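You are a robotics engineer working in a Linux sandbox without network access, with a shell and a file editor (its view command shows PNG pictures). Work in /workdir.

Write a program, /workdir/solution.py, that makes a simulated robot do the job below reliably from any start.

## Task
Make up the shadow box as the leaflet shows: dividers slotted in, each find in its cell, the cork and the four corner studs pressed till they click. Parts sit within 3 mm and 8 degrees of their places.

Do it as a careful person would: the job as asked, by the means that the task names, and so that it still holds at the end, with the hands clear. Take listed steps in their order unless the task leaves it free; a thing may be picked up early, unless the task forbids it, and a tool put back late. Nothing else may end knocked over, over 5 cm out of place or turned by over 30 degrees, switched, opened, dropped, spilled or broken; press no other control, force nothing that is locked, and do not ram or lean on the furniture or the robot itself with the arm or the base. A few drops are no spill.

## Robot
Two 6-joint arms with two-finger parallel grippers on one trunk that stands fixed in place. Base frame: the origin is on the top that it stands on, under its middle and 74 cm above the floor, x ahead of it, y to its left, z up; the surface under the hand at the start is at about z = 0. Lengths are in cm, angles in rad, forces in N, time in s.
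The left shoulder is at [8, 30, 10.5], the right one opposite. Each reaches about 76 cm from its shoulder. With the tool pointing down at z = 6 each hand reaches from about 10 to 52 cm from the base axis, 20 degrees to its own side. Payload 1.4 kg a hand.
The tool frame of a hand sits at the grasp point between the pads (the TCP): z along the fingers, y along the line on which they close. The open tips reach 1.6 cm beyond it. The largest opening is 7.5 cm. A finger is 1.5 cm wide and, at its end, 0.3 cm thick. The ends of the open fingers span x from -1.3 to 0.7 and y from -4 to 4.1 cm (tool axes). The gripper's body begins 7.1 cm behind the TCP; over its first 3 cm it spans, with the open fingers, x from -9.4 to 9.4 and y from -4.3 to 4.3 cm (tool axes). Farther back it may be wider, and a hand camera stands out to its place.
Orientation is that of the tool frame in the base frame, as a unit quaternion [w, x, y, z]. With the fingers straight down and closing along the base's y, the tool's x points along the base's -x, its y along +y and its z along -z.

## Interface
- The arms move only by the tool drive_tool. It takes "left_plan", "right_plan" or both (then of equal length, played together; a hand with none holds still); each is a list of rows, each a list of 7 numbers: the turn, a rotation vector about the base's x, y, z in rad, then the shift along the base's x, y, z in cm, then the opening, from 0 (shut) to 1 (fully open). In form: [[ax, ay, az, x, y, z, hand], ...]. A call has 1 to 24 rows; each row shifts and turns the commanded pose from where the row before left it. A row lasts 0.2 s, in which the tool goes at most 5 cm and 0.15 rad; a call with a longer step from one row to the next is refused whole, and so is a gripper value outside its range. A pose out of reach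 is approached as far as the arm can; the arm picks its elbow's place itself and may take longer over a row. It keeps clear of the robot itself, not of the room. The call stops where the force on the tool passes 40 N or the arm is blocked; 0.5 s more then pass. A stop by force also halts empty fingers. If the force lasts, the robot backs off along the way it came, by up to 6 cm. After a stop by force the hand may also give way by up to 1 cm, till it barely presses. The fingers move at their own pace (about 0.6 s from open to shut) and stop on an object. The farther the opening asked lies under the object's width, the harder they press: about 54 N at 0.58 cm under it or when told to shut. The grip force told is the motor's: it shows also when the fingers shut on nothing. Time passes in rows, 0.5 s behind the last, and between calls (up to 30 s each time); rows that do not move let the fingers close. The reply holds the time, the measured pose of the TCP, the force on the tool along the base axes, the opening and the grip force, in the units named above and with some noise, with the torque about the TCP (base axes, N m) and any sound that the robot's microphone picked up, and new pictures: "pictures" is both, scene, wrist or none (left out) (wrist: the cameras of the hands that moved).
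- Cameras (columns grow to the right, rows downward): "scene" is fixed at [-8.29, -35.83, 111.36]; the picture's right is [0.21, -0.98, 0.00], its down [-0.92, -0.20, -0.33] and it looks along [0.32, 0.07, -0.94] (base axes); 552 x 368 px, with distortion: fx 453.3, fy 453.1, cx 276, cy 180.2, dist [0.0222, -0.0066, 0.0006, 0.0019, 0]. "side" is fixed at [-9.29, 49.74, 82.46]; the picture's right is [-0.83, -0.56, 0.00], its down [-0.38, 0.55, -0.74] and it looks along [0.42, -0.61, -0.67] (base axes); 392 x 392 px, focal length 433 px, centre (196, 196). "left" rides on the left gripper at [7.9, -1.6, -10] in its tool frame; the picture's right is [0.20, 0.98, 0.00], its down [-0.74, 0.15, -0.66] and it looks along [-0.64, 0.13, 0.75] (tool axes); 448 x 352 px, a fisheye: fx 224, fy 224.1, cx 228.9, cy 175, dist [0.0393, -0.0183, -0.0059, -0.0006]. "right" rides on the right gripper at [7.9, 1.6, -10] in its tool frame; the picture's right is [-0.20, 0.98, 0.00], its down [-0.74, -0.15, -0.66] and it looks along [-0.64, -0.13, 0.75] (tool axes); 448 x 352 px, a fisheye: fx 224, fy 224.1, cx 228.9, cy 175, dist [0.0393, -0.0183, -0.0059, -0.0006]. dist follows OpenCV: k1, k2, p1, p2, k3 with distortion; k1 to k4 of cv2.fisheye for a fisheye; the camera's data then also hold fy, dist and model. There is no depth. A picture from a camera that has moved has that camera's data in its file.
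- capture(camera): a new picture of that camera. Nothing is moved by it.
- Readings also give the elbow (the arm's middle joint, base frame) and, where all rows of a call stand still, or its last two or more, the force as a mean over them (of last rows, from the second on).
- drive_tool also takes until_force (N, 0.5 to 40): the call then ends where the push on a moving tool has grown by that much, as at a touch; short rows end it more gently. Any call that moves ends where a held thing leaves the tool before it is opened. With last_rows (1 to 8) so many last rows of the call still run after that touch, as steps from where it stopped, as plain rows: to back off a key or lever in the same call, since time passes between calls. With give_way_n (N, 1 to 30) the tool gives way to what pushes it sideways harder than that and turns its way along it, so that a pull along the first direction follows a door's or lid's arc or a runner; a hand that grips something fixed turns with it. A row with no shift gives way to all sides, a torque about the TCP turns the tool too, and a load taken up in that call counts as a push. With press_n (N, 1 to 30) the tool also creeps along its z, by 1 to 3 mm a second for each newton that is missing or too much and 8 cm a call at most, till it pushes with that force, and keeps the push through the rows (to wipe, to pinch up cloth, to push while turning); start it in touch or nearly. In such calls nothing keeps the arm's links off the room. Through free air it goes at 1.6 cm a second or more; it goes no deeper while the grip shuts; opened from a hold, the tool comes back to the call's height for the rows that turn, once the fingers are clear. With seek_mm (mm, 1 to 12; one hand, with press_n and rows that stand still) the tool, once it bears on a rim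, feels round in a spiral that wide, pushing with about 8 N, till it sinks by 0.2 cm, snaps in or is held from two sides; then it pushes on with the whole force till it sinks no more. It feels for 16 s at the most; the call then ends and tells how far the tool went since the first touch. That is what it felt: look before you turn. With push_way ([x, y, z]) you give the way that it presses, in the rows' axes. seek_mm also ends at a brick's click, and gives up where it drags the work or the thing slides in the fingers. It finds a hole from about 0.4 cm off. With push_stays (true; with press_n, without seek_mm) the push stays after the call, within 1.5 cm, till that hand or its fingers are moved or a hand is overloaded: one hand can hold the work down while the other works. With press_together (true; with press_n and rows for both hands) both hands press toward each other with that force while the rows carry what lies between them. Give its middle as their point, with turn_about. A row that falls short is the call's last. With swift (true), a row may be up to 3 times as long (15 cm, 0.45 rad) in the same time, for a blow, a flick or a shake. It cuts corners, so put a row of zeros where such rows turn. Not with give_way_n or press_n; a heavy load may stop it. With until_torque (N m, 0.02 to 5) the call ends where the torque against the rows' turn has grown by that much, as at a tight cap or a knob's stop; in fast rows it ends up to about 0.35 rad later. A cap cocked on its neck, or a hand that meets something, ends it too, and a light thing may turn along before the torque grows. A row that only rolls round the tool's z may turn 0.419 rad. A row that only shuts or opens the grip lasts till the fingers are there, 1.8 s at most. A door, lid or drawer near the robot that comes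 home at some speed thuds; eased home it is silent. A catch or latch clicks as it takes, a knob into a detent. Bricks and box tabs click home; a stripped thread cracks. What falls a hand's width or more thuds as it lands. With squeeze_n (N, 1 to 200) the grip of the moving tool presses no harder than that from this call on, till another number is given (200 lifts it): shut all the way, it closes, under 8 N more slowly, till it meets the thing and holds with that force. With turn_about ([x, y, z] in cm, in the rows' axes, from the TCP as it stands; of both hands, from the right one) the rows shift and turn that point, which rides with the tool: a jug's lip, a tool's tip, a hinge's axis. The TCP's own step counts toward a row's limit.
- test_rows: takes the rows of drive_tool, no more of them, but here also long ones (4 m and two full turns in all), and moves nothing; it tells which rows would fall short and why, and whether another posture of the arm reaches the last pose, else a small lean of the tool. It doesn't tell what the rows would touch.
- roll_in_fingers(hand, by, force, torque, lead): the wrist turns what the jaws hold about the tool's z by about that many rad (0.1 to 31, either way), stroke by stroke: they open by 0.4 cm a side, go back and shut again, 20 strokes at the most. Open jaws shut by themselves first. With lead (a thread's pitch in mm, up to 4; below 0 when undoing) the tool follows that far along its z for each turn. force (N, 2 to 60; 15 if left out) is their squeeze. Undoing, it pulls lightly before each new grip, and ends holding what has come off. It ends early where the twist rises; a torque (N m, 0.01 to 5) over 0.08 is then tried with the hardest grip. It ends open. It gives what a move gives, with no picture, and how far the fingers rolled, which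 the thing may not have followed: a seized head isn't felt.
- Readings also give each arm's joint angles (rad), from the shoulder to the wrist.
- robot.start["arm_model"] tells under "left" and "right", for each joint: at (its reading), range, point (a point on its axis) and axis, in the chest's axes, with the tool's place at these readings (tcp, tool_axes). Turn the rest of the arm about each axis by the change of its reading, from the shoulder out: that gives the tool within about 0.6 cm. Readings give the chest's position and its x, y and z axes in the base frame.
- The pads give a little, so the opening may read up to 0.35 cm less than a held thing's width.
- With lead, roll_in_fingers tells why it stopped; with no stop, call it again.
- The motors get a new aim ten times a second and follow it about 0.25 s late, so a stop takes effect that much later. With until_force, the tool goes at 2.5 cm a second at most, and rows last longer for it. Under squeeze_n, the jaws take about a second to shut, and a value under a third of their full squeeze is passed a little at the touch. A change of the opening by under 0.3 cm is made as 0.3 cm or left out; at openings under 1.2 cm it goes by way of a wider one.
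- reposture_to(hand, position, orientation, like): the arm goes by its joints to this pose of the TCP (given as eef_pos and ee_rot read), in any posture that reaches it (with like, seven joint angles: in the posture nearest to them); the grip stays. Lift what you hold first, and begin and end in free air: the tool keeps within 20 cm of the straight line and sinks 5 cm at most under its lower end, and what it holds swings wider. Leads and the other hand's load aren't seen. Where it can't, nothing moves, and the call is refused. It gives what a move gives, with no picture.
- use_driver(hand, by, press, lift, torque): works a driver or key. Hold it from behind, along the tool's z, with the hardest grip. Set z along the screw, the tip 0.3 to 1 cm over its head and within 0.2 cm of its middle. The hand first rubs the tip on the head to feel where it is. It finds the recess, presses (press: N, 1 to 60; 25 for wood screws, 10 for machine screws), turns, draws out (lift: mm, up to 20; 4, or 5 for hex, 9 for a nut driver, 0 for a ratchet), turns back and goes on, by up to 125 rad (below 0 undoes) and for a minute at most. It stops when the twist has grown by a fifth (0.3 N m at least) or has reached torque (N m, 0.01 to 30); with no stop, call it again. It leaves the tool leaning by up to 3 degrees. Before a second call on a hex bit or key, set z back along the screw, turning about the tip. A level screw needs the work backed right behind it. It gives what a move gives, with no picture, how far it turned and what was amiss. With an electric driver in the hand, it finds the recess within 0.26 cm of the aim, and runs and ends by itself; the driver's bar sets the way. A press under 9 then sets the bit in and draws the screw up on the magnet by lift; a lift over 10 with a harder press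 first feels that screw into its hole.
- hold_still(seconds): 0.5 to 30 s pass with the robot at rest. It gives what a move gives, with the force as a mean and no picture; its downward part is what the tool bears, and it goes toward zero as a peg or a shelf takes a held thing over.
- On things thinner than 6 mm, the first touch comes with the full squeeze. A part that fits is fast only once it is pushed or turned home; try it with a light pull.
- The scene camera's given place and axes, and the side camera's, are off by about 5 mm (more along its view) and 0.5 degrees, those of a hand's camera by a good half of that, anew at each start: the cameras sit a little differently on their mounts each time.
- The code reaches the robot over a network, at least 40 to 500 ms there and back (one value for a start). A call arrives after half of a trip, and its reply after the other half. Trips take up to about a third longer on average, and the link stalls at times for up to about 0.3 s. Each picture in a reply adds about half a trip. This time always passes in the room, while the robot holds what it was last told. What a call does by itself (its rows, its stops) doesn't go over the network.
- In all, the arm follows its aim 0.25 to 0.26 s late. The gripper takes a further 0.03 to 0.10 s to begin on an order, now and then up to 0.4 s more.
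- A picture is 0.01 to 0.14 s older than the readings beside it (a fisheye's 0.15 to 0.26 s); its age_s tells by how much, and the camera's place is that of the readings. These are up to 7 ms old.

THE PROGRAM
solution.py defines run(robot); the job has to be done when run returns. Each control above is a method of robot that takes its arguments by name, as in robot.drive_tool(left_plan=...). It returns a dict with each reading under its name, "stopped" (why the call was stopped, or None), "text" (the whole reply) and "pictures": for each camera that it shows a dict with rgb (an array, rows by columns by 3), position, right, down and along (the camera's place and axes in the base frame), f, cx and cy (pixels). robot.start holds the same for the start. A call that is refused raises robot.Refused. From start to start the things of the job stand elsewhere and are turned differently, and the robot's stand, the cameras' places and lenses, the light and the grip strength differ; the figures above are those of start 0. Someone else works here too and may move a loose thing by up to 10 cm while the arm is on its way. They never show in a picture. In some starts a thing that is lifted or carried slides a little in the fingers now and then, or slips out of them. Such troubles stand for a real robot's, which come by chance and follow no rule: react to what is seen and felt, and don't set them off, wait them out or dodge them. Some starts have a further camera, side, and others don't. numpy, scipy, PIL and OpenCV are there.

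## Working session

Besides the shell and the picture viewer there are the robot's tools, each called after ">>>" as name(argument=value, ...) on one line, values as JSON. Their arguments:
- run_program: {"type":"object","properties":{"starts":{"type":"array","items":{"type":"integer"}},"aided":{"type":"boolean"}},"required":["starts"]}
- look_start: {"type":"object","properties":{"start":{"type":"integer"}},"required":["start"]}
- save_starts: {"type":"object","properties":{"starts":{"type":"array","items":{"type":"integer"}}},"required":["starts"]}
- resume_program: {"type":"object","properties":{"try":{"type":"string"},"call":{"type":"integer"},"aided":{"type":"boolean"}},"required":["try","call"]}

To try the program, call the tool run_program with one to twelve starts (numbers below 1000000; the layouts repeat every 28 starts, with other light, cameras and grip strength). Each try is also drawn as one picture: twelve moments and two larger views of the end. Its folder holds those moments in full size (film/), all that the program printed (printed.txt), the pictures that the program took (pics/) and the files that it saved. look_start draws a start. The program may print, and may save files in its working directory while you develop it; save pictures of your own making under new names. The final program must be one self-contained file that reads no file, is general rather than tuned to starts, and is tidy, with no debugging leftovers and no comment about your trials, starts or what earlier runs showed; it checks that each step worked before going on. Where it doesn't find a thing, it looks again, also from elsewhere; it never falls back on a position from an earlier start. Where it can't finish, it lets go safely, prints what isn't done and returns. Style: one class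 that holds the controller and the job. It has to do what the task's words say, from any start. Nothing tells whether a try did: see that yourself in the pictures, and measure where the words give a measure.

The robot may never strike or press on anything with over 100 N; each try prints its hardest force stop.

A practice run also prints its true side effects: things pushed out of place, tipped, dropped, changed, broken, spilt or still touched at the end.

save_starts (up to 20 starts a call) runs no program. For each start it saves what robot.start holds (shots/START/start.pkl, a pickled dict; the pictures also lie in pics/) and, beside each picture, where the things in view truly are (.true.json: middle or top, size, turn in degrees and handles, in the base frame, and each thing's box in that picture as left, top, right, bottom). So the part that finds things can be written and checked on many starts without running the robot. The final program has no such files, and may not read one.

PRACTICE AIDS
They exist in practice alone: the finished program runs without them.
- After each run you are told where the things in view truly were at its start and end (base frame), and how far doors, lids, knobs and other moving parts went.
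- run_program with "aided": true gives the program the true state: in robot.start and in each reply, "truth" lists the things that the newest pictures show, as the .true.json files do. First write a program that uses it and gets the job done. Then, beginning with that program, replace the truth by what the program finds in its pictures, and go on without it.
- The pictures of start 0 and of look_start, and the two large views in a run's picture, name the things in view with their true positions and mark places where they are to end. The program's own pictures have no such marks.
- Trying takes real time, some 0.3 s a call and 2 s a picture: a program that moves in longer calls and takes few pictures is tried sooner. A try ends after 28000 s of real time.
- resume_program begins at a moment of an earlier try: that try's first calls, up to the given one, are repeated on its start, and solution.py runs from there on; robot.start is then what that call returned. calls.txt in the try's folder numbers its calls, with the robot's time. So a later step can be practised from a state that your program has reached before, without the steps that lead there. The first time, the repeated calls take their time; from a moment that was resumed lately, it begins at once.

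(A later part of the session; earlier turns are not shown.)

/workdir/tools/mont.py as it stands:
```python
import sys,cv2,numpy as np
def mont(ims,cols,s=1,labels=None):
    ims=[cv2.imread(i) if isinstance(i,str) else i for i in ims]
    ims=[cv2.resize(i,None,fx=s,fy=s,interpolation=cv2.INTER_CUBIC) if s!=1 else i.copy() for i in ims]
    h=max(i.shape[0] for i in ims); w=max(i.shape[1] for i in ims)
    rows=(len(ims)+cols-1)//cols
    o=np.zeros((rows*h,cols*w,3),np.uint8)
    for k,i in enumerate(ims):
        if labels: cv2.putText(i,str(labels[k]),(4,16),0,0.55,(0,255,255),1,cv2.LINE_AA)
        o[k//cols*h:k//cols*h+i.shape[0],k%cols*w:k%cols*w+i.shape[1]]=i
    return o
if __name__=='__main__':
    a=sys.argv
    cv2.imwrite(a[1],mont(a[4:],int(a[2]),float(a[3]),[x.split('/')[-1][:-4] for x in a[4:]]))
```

>>> run_program(starts=[11,6,7])

```text
start 11: the program ran to its end; ended at 17 s after 45 calls; force stops 0; side effects: none; picture: runs/009_start11/film.png
truly, at the start (base frame, cm): shadow box middle [27.0, -0.9, 2.1], turned -94.0 degrees; red spool middle [29.3, -45.9, 1.4], turned -128.0 degrees; teal spool middle [16.1, -21.4, 1.4], turned 142.0 degrees; tiny bottle middle [40.6, -30.3, 1.6], turned 152.0 degrees; large cog middle [24.5, -29.1, 0.4], turned -19.0 degrees; small cog middle [13.4, -7.4, 0.4], turned -55.0 degrees; large disc bead middle [45.2, 2.1, 0.4], turned -117.0 degrees; small disc bead middle [18.9, -44.5, 0.4], turned 126.0 degrees; domino middle [5.4, -7.1, 0.5], turned 117.0 degrees; resin mask middle [31.9, -37.1, 0.5], turned -49.0 degrees; thimble middle [16.5, -36.9, 1.1], turned -19.0 degrees; long divider middle [21.5, 28.3, 1.8], turned -90.0 degrees; short divider middle [26.0, 28.3, 1.8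], turned -90.0 degrees; short divider middle [30.5, 28.3, 1.8], turned -90.0 degrees; short divider middle [35.0, 28.3, 1.8], turned -90.0 degrees; cork middle [16.8, -28.3, 0.7], turned 85.0 degrees
truly, at the end (base frame, cm): shadow box middle [27.0, -0.9, 2.1], turned -94.0 degrees; red spool middle [29.3, -45.9, 1.4], turned -128.0 degrees; teal spool middle [16.1, -21.4, 1.4], turned 142.0 degrees; tiny bottle middle [40.6, -30.3, 1.6], turned 152.0 degrees; large cog middle [24.5, -29.1, 0.4], turned -19.0 degrees; small cog middle [13.4, -7.4, 0.4], turned -55.0 degrees; large disc bead middle [45.2, 2.1, 0.4], turned -117.0 degrees; small disc bead middle [18.9, -44.5, 0.4], turned 126.0 degrees; domino middle [5.4, -7.1, 0.5], turned 117.0 degrees; resin mask middle [31.9, -37.1, 0.5], turned -49.0 degrees; thimble middle [16.5, -36.9, 1.1], turned -19.0 degrees; long divider middle [21.5, 28.3, 1.8], turned -90.0 degrees; short divider middle [26.0, 28.3, 1.8], turned -90.0 degrees; short divider middle [30.5, 28.3, 1.8], turned -90.0 degrees; short divider middle [35.0, 28.3, 1.8], turned -90.0 degrees; cork middle [16.8, -28.3, 0.7], turned 85.0 degrees
r t 1.5 cmd [ 30. -30.  12.] err [0.12 0.   0.16] [ 0.11  0.34 -0.11] F [3.3, 0.4, 0.6] op 7.51 0.1 
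{'stopped': None, 'text': "right hand would fall short: row 2, 3, 4, 5 (row 2: the arm would meet the robot's body; short by 6.4 cm and 0.0 rad; another posture of the arm reaches the last pose)", 'right hand would fall short': "row 2, 3, 4, 5 (row 2: the arm would meet the robot's body; short by 6.4 cm and 0.0 rad; another posture of the arm reaches the last pose)", 'pictures': {}}
{'stopped': None, 'text': 'every row is in reach', 'every row is in reach': '', 'pictures': {}}
real 30.66728711128235 16.4

start 6: the program crashed; ended at 21 s after 21 calls; force stops 0; side effects: none; picture: runs/009_start6/film.png
truly, at the start (base frame, cm): shadow box middle [26.7, 13.8, 2.1], turned -87.0 degrees; red spool middle [41.5, -5.6, 1.4], turned 55.0 degrees; teal spool middle [38.5, 5.6, 1.4], turned 151.0 degrees; tiny bottle middle [25.4, -19.7, 1.6], turned 15.0 degrees; large cog middle [33.6, -17.0, 0.4], turned 167.0 degrees; small cog middle [27.3, -25.1, 0.4], turned -169.0 degrees; large disc bead middle [6.9, 5.6, 0.4], turned 78.0 degrees; small disc bead middle [12.3, -20.3, 0.4], turned 12.0 degrees; domino middle [23.8, -9.9, 0.5], turned 157.0 degrees; resin mask middle [35.0, -8.9, 0.5], turned -34.0 degrees; thimble middle [15.8, 6.6, 1.1], turned -57.0 degrees; long divider middle [21.5, 43.3, 1.8], turned -90.0 degrees; short divider middle [26.0, 43.3, 1.8], turned -90.0 degrees; short divider middle [30.5, 43.3, 1.8], turned -90.0 degrees; short divider middle [35.0, 43.3, 1.8], turned -90.0 degrees; cork middle [41.7, 21.8, 0.7], turned 79.0 degrees
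truly, at the end (base frame, cm): shadow box middle [26.7, 13.8, 2.1], turned -87.0 degrees; red spool middle [41.5, -5.6, 1.4], turned 55.0 degrees; teal spool middle [38.5, 5.6, 1.4], turned 151.0 degrees; tiny bottle middle [25.4, -19.7, 1.6], turned 15.0 degrees; large cog middle [33.6, -17.0, 0.4], turned 167.0 degrees; small cog middle [27.3, -25.1, 0.4], turned -169.0 degrees; large disc bead middle [6.9, 5.6, 0.4], turned 78.0 degrees; small disc bead middle [12.3, -20.3, 0.4], turned 12.0 degrees; domino middle [23.8, -9.9, 0.5], turned 157.0 degrees; resin mask middle [35.0, -8.9, 0.5], turned -34.0 degrees; thimble middle [15.8, 6.6, 1.1], turned -57.0 degrees; long divider middle [21.5, 43.3, 1.8], turned -90.0 degrees; short divider middle [26.0, 43.3, 1.8], turned -90.0 degrees; short divider middle [30.5, 43.3, 1.8], turned -90.0 degrees; short divider middle [35.0, 43.3, 1.8], turned -90.0 degrees; cork middle [41.7, 21.8, 0.7], turned 79.0 degrees
r t 1.5 cmd [ 30. -30.  10.] err [0.15 0.03 0.09] [ 0.11  0.34 -0.11] F [2.3, -0.8, 0.8] op 7.51 0.0 
2.5 cmd [30. 30. 30. 30. 30. 30.] got [20. 17. 30. 29. 28. 21.]
3.5 cmd [30. 30. 30. 30. 30. 30.] got [23. 18. 32. 27. 28. 22.]
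4.5 cmd [0. 0. 0. 0. 0. 0.] got [-1.  4.  7.  5.  6. -1.]
5.5 cmd [-30. -30. -30. -30. -30. -30.] got [-27. -23. -30. -24. -20. -24.]
6.5 cmd [-30. -30. -30. -30. -30. -30.] got [-27. -23. -30. -25. -20. -24.]
7.5 cmd [0. 0. 0. 0. 0. 0.] got [-4. -6. -3. -8. -0. -2.]
8.5 cmd [-10. -10. -10. -10. -10. -10.] got [ -8.  -2. -10.  -7.  -8. -12.]
9.5 cmd [-5. -5. -5. -5. -5. -5.] got [ -5.  -0. -10.  -5.  -6. -11.]
10.5 cmd [0. 0. 0. 0. 0. 0.] got [-6.  0. -7. -1. -0. -4.]
11.5 cmd [5. 5. 5. 5. 5. 5.] got [5. 1. 3. 2. 6. 3.]
12.5 cmd [10. 10. 10. 10. 10. 10.] got [ 8.  9.  3.  8. 12.  6.]
13.5 cmd [15. 15. 15. 15. 15. 15.] got [17. 14. 11. 13. 17. 14.]
14.6 cmd [20. 20. 20. 20. 20. 20.] got [19. 16. 17. 18. 21. 19.]
15.6 cmd [10. 10. 10. 10. 10. 10.] got [14. 17. 11. 16. 13. 14.]
16.6 cmd [5. 5. 5. 5. 5. 5.] got [ 8. 14.  7. 11. 10.  8.]
17.6 cmd [0. 0. 0. 0. 0. 0.] got [ 5.  9. -2.  5.  6.  3.]
18.6 cmd [-5. -5. -5. -5. -5. -5.] got [ 0.  4. -3. -1. -2.  2.]
19.6 cmd [-10. -10. -10. -10. -10. -10.] got [-1. -2. -6. -7. -2.  1.]
20.6 cmd [-20. -20. -20. -20. -20. -20.] got [-15. -13. -15. -18. -13. -10.]
extra
Traceback (most recent call last):
  File "solution.py", line 35, in run
    for d in (30,0,-30,0): mv(q0+d*1e-3,3)
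                           ~~^^^^^^^^^^^^^
  File "solution.py", line 28, in mv
    P=fk(h,q); x.last=robot.drive_tool(**{h+'_plan':x.rows(h,[P])+[[0,0,0,0,0,0,1]]*extra}); x.cmd[h]=list(P)
                      ~~~~~~~~~~~~~~~~^^^^^^^^^^^^^^^^^^^^^^^^^^^^^^^^^^^^^^^^^^^^^^^^^^^^^
Refused: row 1 steps farther than a row can; nothing moved

start 7: the program crashed; ended at 21 s after 21 calls; force stops 0; side effects: none; picture: runs/009_start7/film.png
truly, at the start (base frame, cm): shadow box middle [28.0, -20.0, 2.1], turned -90.0 degrees; red spool middle [6.7, -45.7, 1.4], turned -161.0 degrees; teal spool middle [38.9, -43.8, 1.4], turned -140.0 degrees; tiny bottle middle [44.1, -20.3, 1.6], turned 162.0 degrees; large cog middle [17.5, -62.3, 0.4], turned 90.0 degrees; small cog middle [34.8, -37.5, 0.4], turned -108.0 degrees; large disc bead middle [35.0, -65.8, 0.4], turned -121.0 degrees; small disc bead middle [22.7, -44.8, 0.4], turned -12.0 degrees; domino middle [17.0, -21.3, 0.5], turned -159.0 degrees; resin mask middle [33.6, -55.2, 0.5], turned 0.0 degrees; thimble middle [20.1, -37.2, 1.1], turned 103.0 degrees; long divider middle [21.5, 8.3, 1.8], turned -90.0 degrees; short divider middle [26.0, 8.3, 1.8], turned -90.0 degrees; short divider middle [30.5, 8.3, 1.8], turned -90.0 degrees; short divider middle [35.0, 8.3, 1.8], turned -90.0 degrees; cork middle [42.1, -65.7, 0.7], turned 109.0 degrees
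truly, at the end (base frame, cm): shadow box middle [28.0, -20.0, 2.1], turned -90.0 degrees; red spool middle [6.7, -45.7, 1.4], turned -161.0 degrees; teal spool middle [38.9, -43.8, 1.4], turned -140.0 degrees; tiny bottle middle [44.1, -20.3, 1.6], turned 162.0 degrees; large cog middle [17.5, -62.3, 0.4], turned 90.0 degrees; small cog middle [34.8, -37.5, 0.4], turned -108.0 degrees; large disc bead middle [35.0, -65.8, 0.4], turned -121.0 degrees; small disc bead middle [22.7, -44.8, 0.4], turned -12.0 degrees; domino middle [17.0, -21.3, 0.5], turned -159.0 degrees; resin mask middle [33.6, -55.2, 0.5], turned 0.0 degrees; thimble middle [20.1, -37.2, 1.1], turned 103.0 degrees; long divider middle [21.5, 8.3, 1.8], turned -90.0 degrees; short divider middle [26.0, 8.3, 1.8], turned -90.0 degrees; short divider middle [30.5, 8.3, 1.8], turned -90.0 degrees; short divider middle [35.0, 8.3, 1.8], turned -90.0 degrees; cork middle [42.1, -65.7, 0.7], turned 109.0 degrees
l t 1.5 cmd [30. 30. 10.] err [-0.06 -0.11 -0.09] [-0.23  0.69  0.  ] F [2.3, -1.1, 1.0] op 7.51 0.0 
2.6 cmd [30. 30. 30. 30. 30. 30.] got [33. 21. 31. 23. 28. 32.]
3.6 cmd [30. 30. 30. 30. 30. 30.] got [33. 21. 30. 24. 28. 32.]
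4.6 cmd [0. 0. 0. 0. 0. 0.] got [ 6.  5. 10.  1.  6.  2.]
5.6 cmd [-30. -30. -30. -30. -30. -30.] got [-23. -26. -24. -29. -22. -24.]
6.6 cmd [-30. -30. -30. -30. -30. -30.] got [-25. -26. -25. -29. -26. -26.]
7.6 cmd [0. 0. 0. 0. 0. 0.] got [-0. -8. -3. -5. -0. -4.]
8.6 cmd [-10. -10. -10. -10. -10. -10.] got [ -5. -10.  -5.  -7.  -6.  -7.]
9.7 cmd [-5. -5. -5. -5. -5. -5.] got [-1. -9. -5. -7. -6. -7.]
10.7 cmd [0. 0. 0. 0. 0. 0.] got [-0. -5. -6. -1. -4. -6.]
11.7 cmd [5. 5. 5. 5. 5. 5.] got [ 0. -3.  1.  2.  0.  2.]
12.7 cmd [10. 10. 10. 10. 10. 10.] got [ 6.  8.  6. 10.  6.  6.]
13.7 cmd [15. 15. 15. 15. 15. 15.] got [11. 12. 10. 11. 10. 10.]
14.8 cmd [20. 20. 20. 20. 20. 20.] got [19. 15. 18. 17. 15. 17.]
15.8 cmd [10. 10. 10. 10. 10. 10.] got [11. 13. 15. 15. 10.  7.]
16.9 cmd [5. 5. 5. 5. 5. 5.] got [ 9.  7. 14.  6.  8.  7.]
17.9 cmd [0. 0. 0. 0. 0. 0.] got [3. 3. 5. 2. 4. 3.]
18.9 cmd [-5. -5. -5. -5. -5. -5.] got [ 0. -5. -2. -1.  0.  0.]
20.0 cmd [-10. -10. -10. -10. -10. -10.] got [-5. -9. -3. -6. -6. -5.]
21.0 cmd [-20. -20. -20. -20. -20. -20.] got [-21. -18. -12. -18. -17. -18.]
extra
Traceback (most recent call last):
  File "solution.py", line 35, in run
    for d in (30,0,-30,0): mv(q0+d*1e-3,3)
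                           ~~^^^^^^^^^^^^^
  File "solution.py", line 28, in mv
    P=fk(h,q); x.last=robot.drive_tool(**{h+'_plan':x.rows(h,[P])+[[0,0,0,0,0,0,1]]*extra}); x.cmd[h]=list(P)
                      ~~~~~~~~~~~~~~~~^^^^^^^^^^^^^^^^^^^^^^^^^^^^^^^^^^^^^^^^^^^^^^^^^^^^^
Refused: row 1 steps farther than a row can; nothing moved
```

```bash
cd /workdir; ls; ls tools runs v
```

```text
pics
runs
shots
solution.py
start0
tools
v
runs:
003_start11
004_start11
005_start11
006_start11
007_start11
008_start0
008_start11
009_start11
009_start6
009_start7

tools:
__pycache__
armcal.py
base.py
boxcal.py
boxcal2.py
boxcal3.py
cam.py
kin.py
mont.py
up.py

v:
a.png
b.png
c.png
cal1.pkl
cal2.pkl
```

```bash
cd /workdir; cat tools/kin.py tools/base.py tools/cam.py
```

```text
import numpy as np
from scipy.spatial.transform import Rotation as Rot
def quat2R(q): return Rot.from_quat([q[1],q[2],q[3],q[0]]).as_matrix()
DOWN=np.diag([-1.,1,-1])
def Rz(a): c,s=np.cos(a),np.sin(a); return np.array([[c,-s,0],[s,c,0],[0,0,1.]])
def Ry(a): c,s=np.cos(a),np.sin(a); return np.array([[c,0,s],[0,1,0],[-s,0,c]])
def Rx(a): c,s=np.cos(a),np.sin(a); return np.array([[1,0,0],[0,c,-s],[0,s,c]])
BASE={'left':np.array([6,30,10.5]),'right':np.array([6,-30,10.5])}
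LO=np.array([-2.583,-1.536,0.035,-1.536,0.035,-2.059]); HI=np.array([3.019,2.059,3.054,1.536,3.107,2.059])
L1=26.4; L2=np.hypot(6,24.5); A2=np.arctan2(-6,24.5)
T0=np.array([[1,0,0],[0,0,1],[0,-1,0.]])
M=np.diag([1,-1,1.])
def fk(h,q):
    q=np.asarray(q,float)
    if len(q)==7: q=q[[0,1,3,4,5,6]]
    R=Rz(q[0]); p=R@[2,0,0]
    R=R@Ry(q[1]); p=p+R@[0,0,L1]
    R=R@Ry(q[2]); p=p+R@[-6,0,24.5]
    R=R@Ry(q[3]); p=p+R@[0,0,7.4]
    R=R@Rx(q[4])@Ry(q[5])@T0
    p=p+R@[4.4,0,16.63]
    if h=='left': p=M@p; R=M@R@M
    return p+BASE[h],R
def ik(h,p,R):
    p=np.asarray(p,float)-BASE[h]
    if h=='left': p=M@p; R=M@R@M
    W=p-R@[4.4,0,16.63]
    q1=np.arctan2(W[1],W[0])
    Q=Rz(-q1)@R; z=Q[:,2]
    phi=np.arctan2(z[0],z[2])%(2*np.pi); q6=np.arccos(np.clip(z[1],-1,1))
    S=(Ry(phi)@Rx(q6)).T@Q@T0.T
    q7=np.arctan2(S[0,2],S[0,0])
    r=np.hypot(W[0],W[1])-2-7.4*np.sin(phi); zz=W[2]-7.4*np.cos(phi)
    c=(r*r+zz*zz-L1*L1-L2*L2)/(2*L1*L2)
    if abs(c)>1: return None
    e=np.arccos(c)
    q2=np.arctan2(r,zz)-np.arctan2(L2*np.sin(e),L1+L2*np.cos(e))
    q4=e-A2
    return np.array([q1,q2,q4,phi-q2-q4,q6,q7])
def margin(h,p,R):
    q=ik(h,p,R)
    return -1 if q is None else min((q-LO).min(),(HI-q).min())
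if __name__=='__main__':
    import pickle
    np.set_printoptions(precision=3,suppress=True,linewidth=150)
    for s in (0,3,14,27):
        d=pickle.load(open(f'shots/{s}/start.pkl','rb'))
        for h in BASE:
            p,R=fk(h,d[h+'_joint angles']); print(p-d[h+'_eef_pos'],np.abs(R-quat2R(d[h+'_ee_rot'])).max(),ik(h,d[h+'_eef_pos'],quat2R(d[h+'_ee_rot']))-np.array(d[h+'_joint angles'])[[0,1,3,4,5,6]])
    for lean in (0,10,20,30,45):
      for roll in (0,90):
        out=[]
        for z in (1,3,6,9,12,15,18,22):
            rs=[r for r in np.arange(0,80,.5) if margin('right',[6+r,-30,z],Ry(-np.radians(lean))@Rz(np.radians(roll))@DOWN)>0.02]
            out.append(f'z{z}:'+(f'{min(rs)}-{max(rs)}' if rs else '-'))
        print(lean,roll,*out)
import numpy as np, cv2, os, sys, time, pickle
from kin import *
np.set_printoptions(precision=2,suppress=True,linewidth=170)
class X:
    def __init__(s,robot):
        s.r=robot; s.last=robot.start; s.n=0; s.log=[]
        s.cmd={h:[np.array(robot.start[h+'_eef_pos'],float),quat2R(robot.start[h+'_ee_rot'])] for h in('left','right')}
        s.op={h:min(1.,robot.start[h+'_opening']/7.5) for h in ('left','right')}
    def pose(s,h): return np.array(s.last[h+'_eef_pos'],float),quat2R(s.last[h+'_ee_rot'])
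    def rows(s,h,poses):
        p0,R0=s.cmd[h]; rows=[]
        for p,R in poses:
            rows.append([*map(float,Rot.from_matrix(R@R0.T).as_rotvec()),*map(float,p-p0),s.op[h]]); p0,R0=p,R
        return rows
    def report(s,h):
        p,R=s.cmd[h]; q,Q=s.pose(h)
        extra=[l for l in s.last['text'].split('\n') if not any(l.startswith(k) for k in('time','left_','right_','chest','left joints allow','right joints allow'))]
        print(h[0],'t',s.last['time'],'cmd',p,'err',(q-p),np.degrees(Rot.from_matrix(Q@R.T).as_rotvec()),'F',s.last[h+'_force'],'op',s.last[h+'_opening'],s.last[h+'_finger_force'],s.last['stopped'] or '',*extra)
    def go(s,h,p,R=None,op=None,step=3.,extra=0,joint=False,**kw):
        p0,R0=s.cmd[h]
        if R is None: R=R0
        if op is not None: s.op[h]=op
        p=np.array(p,float)
        assert margin(h,p,R)>0.01,(p,ik(h,p,R))
        rv=Rot.from_matrix(R@R0.T).as_rotvec()
        n=max(1,int(np.ceil(max(np.linalg.norm(p-p0)/step,np.linalg.norm(rv)/0.14))))
        if joint:
            q0,q1=ik(h,p0,R0),ik(h,p,R)
            while True:
                poses=[fk(h,q0+(q1-q0)*k/n) for k in range(1,n+1)]
                r=np.array(s.rows(h,poses))
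                if np.linalg.norm(r[:,:3],axis=1).max()<0.145 and np.linalg.norm(r[:,3:6],axis=1).max()<step*1.2: break
                n+=1
        else: poses=[(p0+(p-p0)*k/n,Rot.from_rotvec(rv*k/n).as_matrix()@R0) for k in range(1,n+1)]
        rows=s.rows(h,poses)+[[0,0,0,0,0,0,s.op[h]]]*extra
        while rows:
            s.last=s.r.drive_tool(**{h+'_plan':rows[:24]},**kw); rows=rows[24:]
            bad='out of reach' in s.last['text'] or s.last['stopped']
            if bad: break
        s.cmd[h]=[p,R]
        s.report(h)
        if bad: s.cmd[h]=list(s.pose(h))
        return s.last
    def snap(s,c,name=None):
        r=s.r.capture(camera=c)
        s.n+=1
        d={k:v for k,v in s.last.items() if k not in('pictures','truth')}
        d.update(pic=r['pictures'][c],truth=r.get('truth'),cmd=dict(s.cmd),cam=c)
        pickle.dump(d,open(f'{name or "%03d"%s.n}_{c}.pkl','wb'))
        return r
def tool(lean=0,yaw=0,roll=0):
    return Rz(np.radians(yaw))@Ry(-np.radians(lean))@Rz(np.radians(roll))@DOWN
def cam_in_tool(h): return np.array([7.9,1.6 if h=='right' else -1.6,-10.])
def view(x,h,target,rel,lean=0,yaw=0,name=None,safe=9.,**k):
    """target at rel (tool frame)"""
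    R=tool(lean,yaw); p=np.array(target,float)-R@np.array(rel,float)
    if margin(h,p,R)<0.03: print('skip',name,p,ik(h,p,R)); return
    p0,R0=x.cmd[h]
    if np.linalg.norm((p-p0)[:2])>3 or np.abs(R-R0).max()>.3:
        if p0[2]<safe and margin(h,[*p0[:2],safe],R0)>0.02: x.go(h,[*p0[:2],safe],R0)
        if p[2]<safe and margin(h,[*p[:2],safe],R)>0.02: x.go(h,[*p[:2],safe],R,joint=True,step=4)
    x.go(h,p,R,joint=True,extra=2,step=4,**k); x.snap(h,name and '%03d_%s'%(x.n+1,name))
import numpy as np, cv2, pickle
class Cam:
    def __init__(s,p):
        s.p=np.array(p['position'],float); R=np.array([p['right'],p['down'],p['along']],float).T
        u,_,v=np.linalg.svd(R); s.R=u@v
        s.f=np.array([p['f'],p.get('fy',p['f'])]); s.c=np.array([p['cx'],p['cy']])
        s.k=np.array(p.get('dist',[0]*5),float); s.fish=p.get('model')=='fisheye'; s.rgb=p.get('rgb')
    def pc(s,X):
        if s.fish:
            r=np.hypot(X[...,0],X[...,1])+1e-12; t=np.arctan2(r,X[...,2]); t2=t*t; k=s.k
            return X[...,:2]*(t*(1+t2*(k[0]+t2*(k[1]+t2*(k[2]+t2*k[3]))))/r)[...,None]*s.f+s.c
        x,y=X[...,0]/X[...,2],X[...,1]/X[...,2]; r=x*x+y*y; k=s.k; g=1+r*(k[0]+r*(k[1]+r*k[4]))
        return np.stack([x*g+2*k[2]*x*y+k[3]*(r+2*x*x),y*g+k[2]*(r+2*y*y)+2*k[3]*x*y],-1)*s.f+s.c
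    def proj(s,P): return s.pc((np.asarray(P,float)-s.p)@s.R)
    def rc(s,uv):
        m=(np.asarray(uv,float)-s.c)/s.f;k=s.k
        if s.fish:
            d=np.hypot(m[...,0],m[...,1])+1e-12;t=d.copy()
            for _ in range(8): t2=t*t; t=d/(1+t2*(k[0]+t2*(k[1]+t2*(k[2]+t2*k[3]))))
            return np.concatenate([m*(np.sin(t)/d)[...,None],np.cos(t)[...,None]],-1)
        x=m.copy()
        for _ in range(6): x=x+m-(s.pc(np.concatenate([x,np.ones_like(x[...,:1])],-1))-s.c)/s.f
        v=np.concatenate([x,np.ones_like(x[...,:1])],-1); return v/np.linalg.norm(v,axis=-1,keepdims=True)
    def ray(s,uv): return s.rc(uv)@s.R.T
    def hit(s,uv,z=0):
        r=s.ray(uv); return s.p+r*((z-s.p[2])/r[...,2])[...,None]
def load(f):
    d=pickle.load(open(f,'rb')); c=Cam(d['pic']); c.d=d; return c
def tri(cs,uvs):
    A=np.zeros((3,3));b=np.zeros(3)
    for c,uv in zip(cs,uvs):
        r=c.ray(np.array(uv,float)); M=np.eye(3)-np.outer(r,r); A+=M;b+=M@c.p
    return np.linalg.solve(A,b)
```

```bash
cd /workdir; cat tools/boxcal.py tools/boxcal2.py tools/boxcal3.py tools/armcal.py
```

```text
import sys,glob; sys.path.insert(0,'/workdir/tools')
from cam import *
from kin import *
from scipy.optimize import least_squares
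np.set_printoptions(precision=3,suppress=True,linewidth=170)
PAR=dict(X=12.9,Y=7.2,H=3.5,xi=11.8,yi=6.1,F=0.6,cx=2.7,cy=2.7,px=6.0,py=3.15,slot=0.25,xs=12.2,ys=6.5,Hl=3.4)
def seg(a,b,n,kind):
    a,b=np.array(a,float),np.array(b,float); t=(np.arange(n)+.5)/n
    return np.c_[a+(b-a)*t[:,None],np.tile((b-a)/np.linalg.norm(b-a),(n,1)),np.full(n,kind)]
def rect(x,y,a,b,z,kind,n=(8,8),m=0.):
    return np.vstack([seg([x-a+m,y-b,z],[x+a-m,y-b,z],n[0],kind),seg([x+a,y-b+m,z],[x+a,y+b-m,z],n[1],kind),seg([x+a-m,y+b,z],[x-a+m,y+b,z],n[0],kind),seg([x-a,y+b-m,z],[x-a,y-b+m,z],n[1],kind)])
def profiles(im,uv,nr,w,step=.5):
    s=np.arange(-w-1,w+1.01,step); t=np.stack([-nr[:,1],nr[:,0]],1)
    acc=0
    for k in (-1,0,1):
        g=(uv[:,None]+nr[:,None]*s[:,None]+t[:,None]*k).astype(np.float32)
        acc=acc+cv2.remap(im,g[...,0],g[...,1],cv2.INTER_CUBIC,borderMode=cv2.BORDER_REPLICATE)
    return s,acc/3
def green(im):
    im=im+8; return (im[...,1]-im[...,0])/(im[...,1]+im[...,0])
def overlay(c,R,p,P,s=3,ok=None):
    im=cv2.resize(c.rgb[...,::-1],None,fx=s,fy=s,interpolation=cv2.INTER_CUBIC)
    uv=c.pc((P-p)@R)
    for i,u in enumerate(uv):
        if ok is None or ok[i]: cv2.circle(im,tuple(int(v) for v in ((u+.5)*s-.5)*8),8,(255,255,0),-1,cv2.LINE_AA,3)
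    return im
def boxcam(c,B):
    Rb=Rz(np.radians(B[2])); return Rb.T@c.R,Rb.T@(c.p-[B[0],B[1],0])
if __name__=='__main__':
    from mont import mont
    f=sorted(glob.glob('runs/008_start0/*box*pkl'))
    P=PAR; E=np.vstack([rect(0,0,P['X'],P['Y'],P['H'],0,(40,24)),rect(0,0,P['xi'],P['yi'],P['H'],0,(40,24))])
    cv2.imwrite('v/a.png',mont([overlay(c:=load(x),*boxcam(c,[27.9,-19.5,-88]),E[:,:3],1)[::-1,::-1].copy() for x in f],4,1))
import sys,glob; sys.path.insert(0,'/workdir/tools')
from boxcal import *
from mont import mont
from scipy.ndimage import gaussian_filter1d
P0=dict(H=3.5,xi=11.8,yi=6.1,F=0.5,cx=2.65,cy=2.7,px=6.0,py=3.1,slot=0.25,xs=12.2,ys=6.5,Hl=3.5,X=12.9,Y=7.2)
FIX=dict(pegr=.25,pegh=2.1,postr=.8,posth=1.8,pinr=.27,pinh=3.4,ringR=1.4,ringr=1.08,ringh=1.1,tbR=1.05,tbh=1.5,tpr=.55,tph=2.7,
  blx=.7,bly=1.25,blh=1.9,tgx=.25,tgy=.75,tgh=2.25,trx=1.45,try_=2.55,trh=2.1,tix=1.2,tiy=2.3,kx=12.55,ky=6.85,kr=.15,kh=4.1,fy=3.1,fx=6.0)
def circ(x,y,r,z,kind,n=16):
    a=np.arange(n)*2*np.pi/n; return np.c_[x+r*np.cos(a),y+r*np.sin(a),np.full(n,z),-np.sin(a),np.cos(a),0*a,np.full(n,kind)]
def limbs(x,y,r,z0,z1,eye,kind,n=4):
    d=eye[:2]-[x,y]; L=np.linalg.norm(d); a=np.arctan2(d[1],d[0]); b=np.arccos(min(1,r/L))
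    return np.vstack([seg([x+r*np.cos(t),y+r*np.sin(t),z0],[x+r*np.cos(t),y+r*np.sin(t),z1],n,kind) for t in(a+b,a-b)])
def cub(x,y,a,b,z0,z1,kind,n=(3,5),bottom=True):
    return np.vstack([rect(x,y,a,b,z1,kind,n,.1)]+([rect(x,y,a,b,z0,kind,n,.1)] if bottom else [])+[seg([x+i*a,y+j*b,z0],[x+i*a,y+j*b,z1],2,kind) for i in(-1,1) for j in(-1,1)]*bottom)
def model(P,eye,fix):
    g=type('g',(),P); E=[]
    for (a,b,n,ax,sg) in (([-g.X,-g.Y],[g.X,-g.Y],40,1,-1),([g.X,-g.Y],[g.X,g.Y],22,0,1),([g.X,g.Y],[-g.X,g.Y],40,1,1),([-g.X,g.Y],[-g.X,-g.Y],22,0,-1)):
        out=eye[ax]*sg>(12.9,7.2)[ax]
        E.append(seg([*a,0 if out else g.H],[*b,0 if out else g.H],n,1))
        if out: E.append(seg([*a,g.H],[*b,g.H],n,0))
    for i in range(4):
        x=(i-1.5)*g.px
        for j in(-1,1):
            E.append(rect(x,j*g.py,g.cx,g.cy,g.F,2,(8,8),.3))
            E.append(seg([x-2.4,j*g.yi,g.Hl],[x+2.4,j*g.yi,g.Hl],7,0))
    for i in(-1,1):
        for j in(-1,1): E.append(seg([i*g.xi,j*.6,g.Hl],[i*g.xi,j*5.7,g.Hl],7,0))
    if fix:
        for x in(-6,0,6):
            for j in(-1,1):
                for k in(-1,1): E.append(seg([x*g.px/6+k*g.slot,j*g.yi,1],[x*g.px/6+k*g.slot,j*g.yi,3.3],3,0))
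        for i in(-1,1):
            for k in(-1,1): E.append(seg([i*g.xi,k*g.slot,1],[i*g.xi,k*g.slot,3.3],3,0))
        c=lambda i,j:((i-1.5)*g.fx,j*g.fy)
        for p in(c(0,1),c(3,-1)): E+= [limbs(*p,g.pegr,g.F+.1,g.pegh-.3,eye,0),circ(*p,g.pegr,g.F,0,8),circ(*p,g.pegr*.6,g.pegh,0,8)]
        for p in(c(0,-1),c(3,1)): E+= [limbs(*p,g.postr,g.F+.1,g.posth,eye,0),circ(*p,g.postr,g.F,0),circ(*p,g.postr,g.posth,0),limbs(*p,g.pinr,g.posth+.1,g.pinh-.3,eye,0),circ(*p,g.pinr*.7,g.pinh,0,8)]
        p=c(2,1); E+=[circ(*p,g.ringR,g.F,0,24),circ(*p,g.ringR,g.ringh,0,24),circ(*p,g.ringr,g.ringh,0,24)]
        p=c(2,-1); E+=[circ(*p,g.tbR,g.F,0,20),circ(*p,g.tbR,g.tbh,0,20),limbs(*p,g.tbR,g.F,g.tbh,eye,0,3),limbs(*p,g.tpr,g.tbh,g.tph-.4,eye,0,3),circ(*p,g.tpr,g.tbh,0,12),circ(*p,g.tpr*.7,g.tph,0,8)]
        p=c(1,1); E+=[cub(*p,g.blx,g.bly,g.F,g.blh,0),rect(*p,g.tgx,g.tgy,g.tgh,0,(1,4),.1)]
        p=c(1,-1); E+=[cub(*p,g.trx,g.try_,g.F,g.trh,0,(5,8)),rect(*p,g.tix,g.tiy,g.trh,0,(5,8),.1)]
        for i in(-1,1):
            for j in(-1,1): E.append(limbs(i*g.kx,j*g.ky,g.kr,g.H+.1,g.kh-.1,eye,0,2))
    return np.vstack(E)
def hmap(P):
    g=type('g',(),P); y,x=np.mgrid[-8:8:.05,-14:14:.05]+.025; H=np.zeros_like(x); e=.03
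    H[(abs(x)<g.X-e)&(abs(y)<g.Y-e)]=g.H; H[(abs(x)<g.xi+e)&(abs(y)<g.yi+e)]=g.F
    c=lambda i,j:((i-1.5)*g.fx,j*g.fy)
    def cyl(p,r,h): H[np.hypot(x-p[0],y-p[1])<r-e]=h
    def cb(p,a,b,h): H[(abs(x-p[0])<a-e)&(abs(y-p[1])<b-e)]=h
    for p in(c(0,1),c(3,-1)): cyl(p,g.pegr,g.pegh-.1)
    for p in(c(0,-1),c(3,1)): cyl(p,g.postr,g.posth); cyl(p,g.pinr,g.pinh-.1)
    cyl(c(2,1),g.ringR,g.ringh); cyl(c(2,1),g.ringr+2*e,g.F); cyl(c(2,-1),g.tbR,g.tbh); cyl(c(2,-1),g.tpr,g.tph-.2)
    cb(c(1,1),g.blx,g.bly,g.blh); cb(c(1,1),g.tgx,g.tgy,g.tgh); cb(c(1,-1),g.trx,g.try_,g.trh)
    return H
def visible(H,X,eye):
    d=eye-X; d/=np.linalg.norm(d,axis=1)[:,None]
    Q=X[:,None]+d[:,None]*np.arange(.12,8,.08)[:,None]
    i=np.clip(((Q[...,1]+8)/.05).astype(int),0,H.shape[0]-1); j=np.clip(((Q[...,0]+14)/.05).astype(int),0,H.shape[1]-1)
    return ~(H[i,j]>Q[...,2]+.02).any(1)
def gmask(hand):
    m=np.zeros((352,448),np.uint8); yy,xx=np.mgrid[:352,:448]; m[np.hypot(xx-228.9,yy-175)>236]=1
    poly=np.array([[166,145],[80,270],[110,352],[350,352],[392,232],[284,125],[300,275],[186,262],[174,160]])
    if hand=='left': poly=poly*[-1,1]+[457,0]
    cv2.fillPoly(m,[poly],1); return cv2.dilate(m,np.ones((15,15),np.uint8))>0
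def measure(c,R,p,E,H,w):
    uv=c.pc((E[:,:3]-p)@R); t=c.pc((E[:,:3]+.02*E[:,3:6]-p)@R)-uv; L=np.linalg.norm(t,axis=1); t/=L[:,None]+1e-9
    nr=np.stack([t[:,1],-t[:,0]],1)
    ok=(uv>3).all(1)&(uv<[444,348]).all(1)&visible(H,E[:,:3],p)&(L>.08)
    ok[ok]=~gmask(c.d['cam'])[uv[ok,1].astype(int),uv[ok,0].astype(int)]
    s,pr=profiles(c.rgb.astype(np.float32),uv,nr,w+1)
    d=gaussian_filter1d(pr,1.0 if w<4 else 2,axis=1,order=1)*2
    G=np.linalg.norm(d,axis=2)/(pr.mean(2)+40)
    k=E[:,6]
    G[k==1]=np.maximum(0,-gaussian_filter1d(green(pr[k==1]),1.5,axis=1,order=1)*2)*3 if w>2 else G[k==1]
    G[k==2]*=(d[k==2].sum(2)>0)
    pk=(G[:,1:-1]>=G[:,:-2])&(G[:,1:-1]>G[:,2:])&(abs(s[1:-1])<=w)
    sc=pk*G[:,1:-1]**.7*np.exp(-.5*(s[1:-1]/w)**2); i=sc.argmax(1)+1; n=np.arange(len(i))
    a,b,cc=G[n,i-1],G[n,i],G[n,i+1]; off=s[i]+.25*(a-cc)/(a-2*b+cc-1e-9)
    ok&=(sc.max(1)>0)&(b>.04)
    return ok,uv+nr*off[:,None],nr,np.minimum(1,b/.15)
def posefit(c,R,p,P,fix,ws):
    H=hmap(P)
    for w in ws:
        E=model(P,p,fix); ok,tg,nr,wt=measure(c,R,p,E,H,w)
        def res(v): return (((c.pc((E[ok,:3]-p-v[3:])@Rot.from_rotvec(v[:3]).as_matrix()@R)-tg[ok])*nr[ok]).sum(1))*wt[ok]
        r=least_squares(res,np.zeros(6),loss='cauchy',f_scale=max(.3,w/5),x_scale=[.01]*3+[.1]*3)
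        R=Rot.from_rotvec(r.x[:3]).as_matrix()@R; p=p+r.x[3:]
    return R,p,np.median(abs(r.fun)),ok.sum()
def bundle(cs,P,free,fix,w):
    H=hmap(P); M=[]
    for c in cs:
        E=model(P,c.bp,fix); M.append(measure(c,c.bR,c.bp,E,H,w))
    def one(c,m,E,v): ok,tg,nr,wt=m; return ((c.pc((E[ok,:3]-c.bp-v[3:])@Rot.from_rotvec(v[:3]).as_matrix()@c.bR)-tg[ok])*nr[ok]).sum(1)*wt[ok]
    nf=len(free); N=nf+6*len(cs); Js=[];rs=[]
    for k,(c,m) in enumerate(zip(cs,M)):
        E=model(P,c.bp,fix); r=one(c,m,E,np.zeros(6)); J=np.zeros((len(r),N))
        for i,f in enumerate(free): J[:,i]=(one(c,m,model({**P,f:P[f]+1e-4},c.bp,fix),np.zeros(6))-r)/1e-4
        for i in range(6): J[:,nf+6*k+i]=(one(c,m,E,np.eye(6)[i]*1e-5)-r)/1e-5
        Js.append(J);rs.append(r)
    J=np.vstack(Js);r=np.concatenate(rs);x=np.zeros(N)
    for _ in range(8):
        W=1/(1+((r+J@x)/max(.3,w/5))**2); A=J.T@(J*W[:,None])+np.eye(N); x=-np.linalg.solve(A,J.T@(W*r))
    for i,f in enumerate(free): P[f]+=x[i]
    for k,c in enumerate(cs): v=x[nf+6*k:nf+6*k+6]; c.bR=Rot.from_rotvec(v[:3]).as_matrix()@c.bR; c.bp=c.bp+v[3:]
    return np.median(abs(r+J@x))
if __name__=='__main__':
    P={**P0,**FIX}; cs=[]
    for fs,B in ((sorted(glob.glob('runs/008_start0/*box*pkl')),[27.9,-19.5,-88]),([f'runs/006_start11/{i:03d}_right.pkl' for i in (10,11,12,13,14,15)]+sorted(glob.glob('runs/007_start11/*box_left*pkl')),[27,-.9,-94])):
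        for f in fs:
            c=load(f); c.B=B; c.f_=f; R,p=boxcam(c,B); c.bR,c.bp,e,n=posefit(c,R,p,P,False,(20,14,10,6,4,3,2)); print(f,round(e,2),n)
            if e<.5: cs.append(c)
    for w in (3,3,2,2,2): print(bundle(cs,P,[k for k in P0 if k not in('X','slot','xs','ys')],False,w))
    print({k:round(float(P[k]),3) for k in P0})
    pickle.dump((P,cs),open('v/cal1.pkl','wb'))
    cv2.imwrite('v/a.png',mont([overlay(c,c.bR,c.bp,(E:=model(P,c.bp,True))[:,:3],3,visible(hmap(P),E[:,:3],c.bp))[::-1,::-1][400:].copy() for c in (cs[5],cs[17])],1,1))
import sys,glob; sys.path.insert(0,'/workdir/tools')
from boxcal2 import *
P,_=pickle.load(open('v/cal1.pkl','rb'))
P.update(pinh=4.1,pegh=2.45,kh=3.5,postr=.75,posth=2.0,fx=6.08,fy=3.06,trh=2.3,blh=2.0,tgh=2.35,tph=3.1,ringh=1.15)
cs=[]
for fs,B in ((sorted(glob.glob('runs/008_start0/*box*pkl')),[27.9,-19.5,-88]),([f'runs/006_start11/{i:03d}_right.pkl' for i in (10,11,12,13,14,15)]+sorted(glob.glob('runs/007_start11/*box_left*pkl'))+[f'runs/007_start11/{x}_right.pkl' for x in('018_smallcog','021_stud','022_stud','020_domino')],[27,-.9,-94])):
    for f in fs:
        c=load(f); c.B=B; c.f_=f; R,p=boxcam(c,B); c.bR,c.bp,e,n=posefit(c,R,p,P,False,(20,14,10,6,4,3,2))
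        if e<.5: cs.append(c)
        else: print('drop',f,e)
for w in (3,3,2,2,2,1.5,1.5,1.5): print(bundle(cs,P,[k for k in P if k not in('X','xs','ys')],True,w))
print({k:round(float(P[k]),3) for k in P})
pickle.dump((P,cs),open('v/cal2.pkl','wb'))
for c in cs:
    R,p=boxcam(c,c.B); Rb=Rz(np.radians(c.B[2]))
    T=quat2R(c.d[c.d['cam']+'_ee_rot']); t=np.array(c.d[c.d['cam']+'_eef_pos'])
    dR=Rb@c.bR@c.R.T; tp=Rb@c.bp+[*c.B[:2],0]+dR@(t-c.p)
    print(c.f_[5:],'rot',np.degrees(Rot.from_matrix(dR).as_rotvec()).round(2),'tool',(T.T@np.degrees(Rot.from_matrix(dR).as_rotvec())).round(2),'tcp',(tp-t).round(2),np.array(c.d[c.d['cam']+'_joint angles']).round(1))
cv2.imwrite('v/a.png',mont([overlay(c,c.bR,c.bp,(E:=model(P,c.bp,True))[:,:3],4,visible(hmap(P),E[:,:3],c.bp))[::-1,::-1][650:,100:1700].copy() for c in (cs[5],cs[17])],1,1))
import sys,glob; sys.path.insert(0,'/workdir/tools')
from boxcal2 import *
P,cs=pickle.load(open('v/cal2.pkl','rb'))
for c in cs:
    h=c.d['cam']; T=quat2R(c.d[h+'_ee_rot']); t=np.array(c.d[h+'_eef_pos'])
    c.m=(T.T@c.R,T.T@(c.p-t))
for grp in ([c for c in cs if 'start0' in c.f_],[c for c in cs if 'start11' in c.f_ and c.d['cam']=='right'],[c for c in cs if c.d['cam']=='left']):
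    h=grp[0].d['cam']
    Rm=Rot.from_matrix([c.m[0] for c in grp]).mean().as_matrix(); pm=np.mean([c.m[1] for c in grp],0)
    print(h,Rm.T.round(4).tolist(),pm,np.std([c.m[1] for c in grp],0))
    for mode in (0,1):
      def res(v,full=False):
        out=[]
        for c in grp:
            T=c.R@Rm.T; t=c.p-T@pm; q=ik(h,t,T)
            dq=v[:6].copy()
            if mode:
                dq[1]+=v[16]*np.sin(q[1])+v[17]*np.sin(q[1]+q[2]); dq[2]+=v[18]*np.sin(q[1]+q[2]); dq[3]+=v[19]*np.sin(q[1]+q[2]+q[3])
            t,T=fk(h,q+dq); R=T@Rot.from_rotvec(v[6:9]).as_matrix()@Rm; p=t+T@(pm+v[9:12])
            Rb=Rz(np.radians(c.B[2])+v[12]); Rt=Rb@c.bR; pt=Rb@c.bp+[*c.B[:2],0]+v[13:16]
            k=Rm.T@-pm
            out.append(np.r_[np.degrees(Rot.from_matrix(Rt@R.T).as_rotvec()),pt+Rt@k-p-R@k])
        out=np.array(out)
        if full: return out
        return np.r_[(out/[.1,.1,.1,.03,.03,.03]).ravel(),v[:6]/.03,v[6:9]/.005,v[9:12]/.2,v[12]/.005,v[13:16]/.05,v[16:]/.02]
      r=least_squares(res,np.zeros(20)); v=r.x
      print('dq',np.degrees(v[:6]).round(2),'mount',np.degrees(v[6:9]).round(2),v[9:12].round(2),'box',np.degrees(v[12]).round(2),v[13:16].round(2),'sag',np.degrees(v[16:]).round(2),'rms',res(v,True).std(0).round(3))
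    print(res(v,True).round(2))
```

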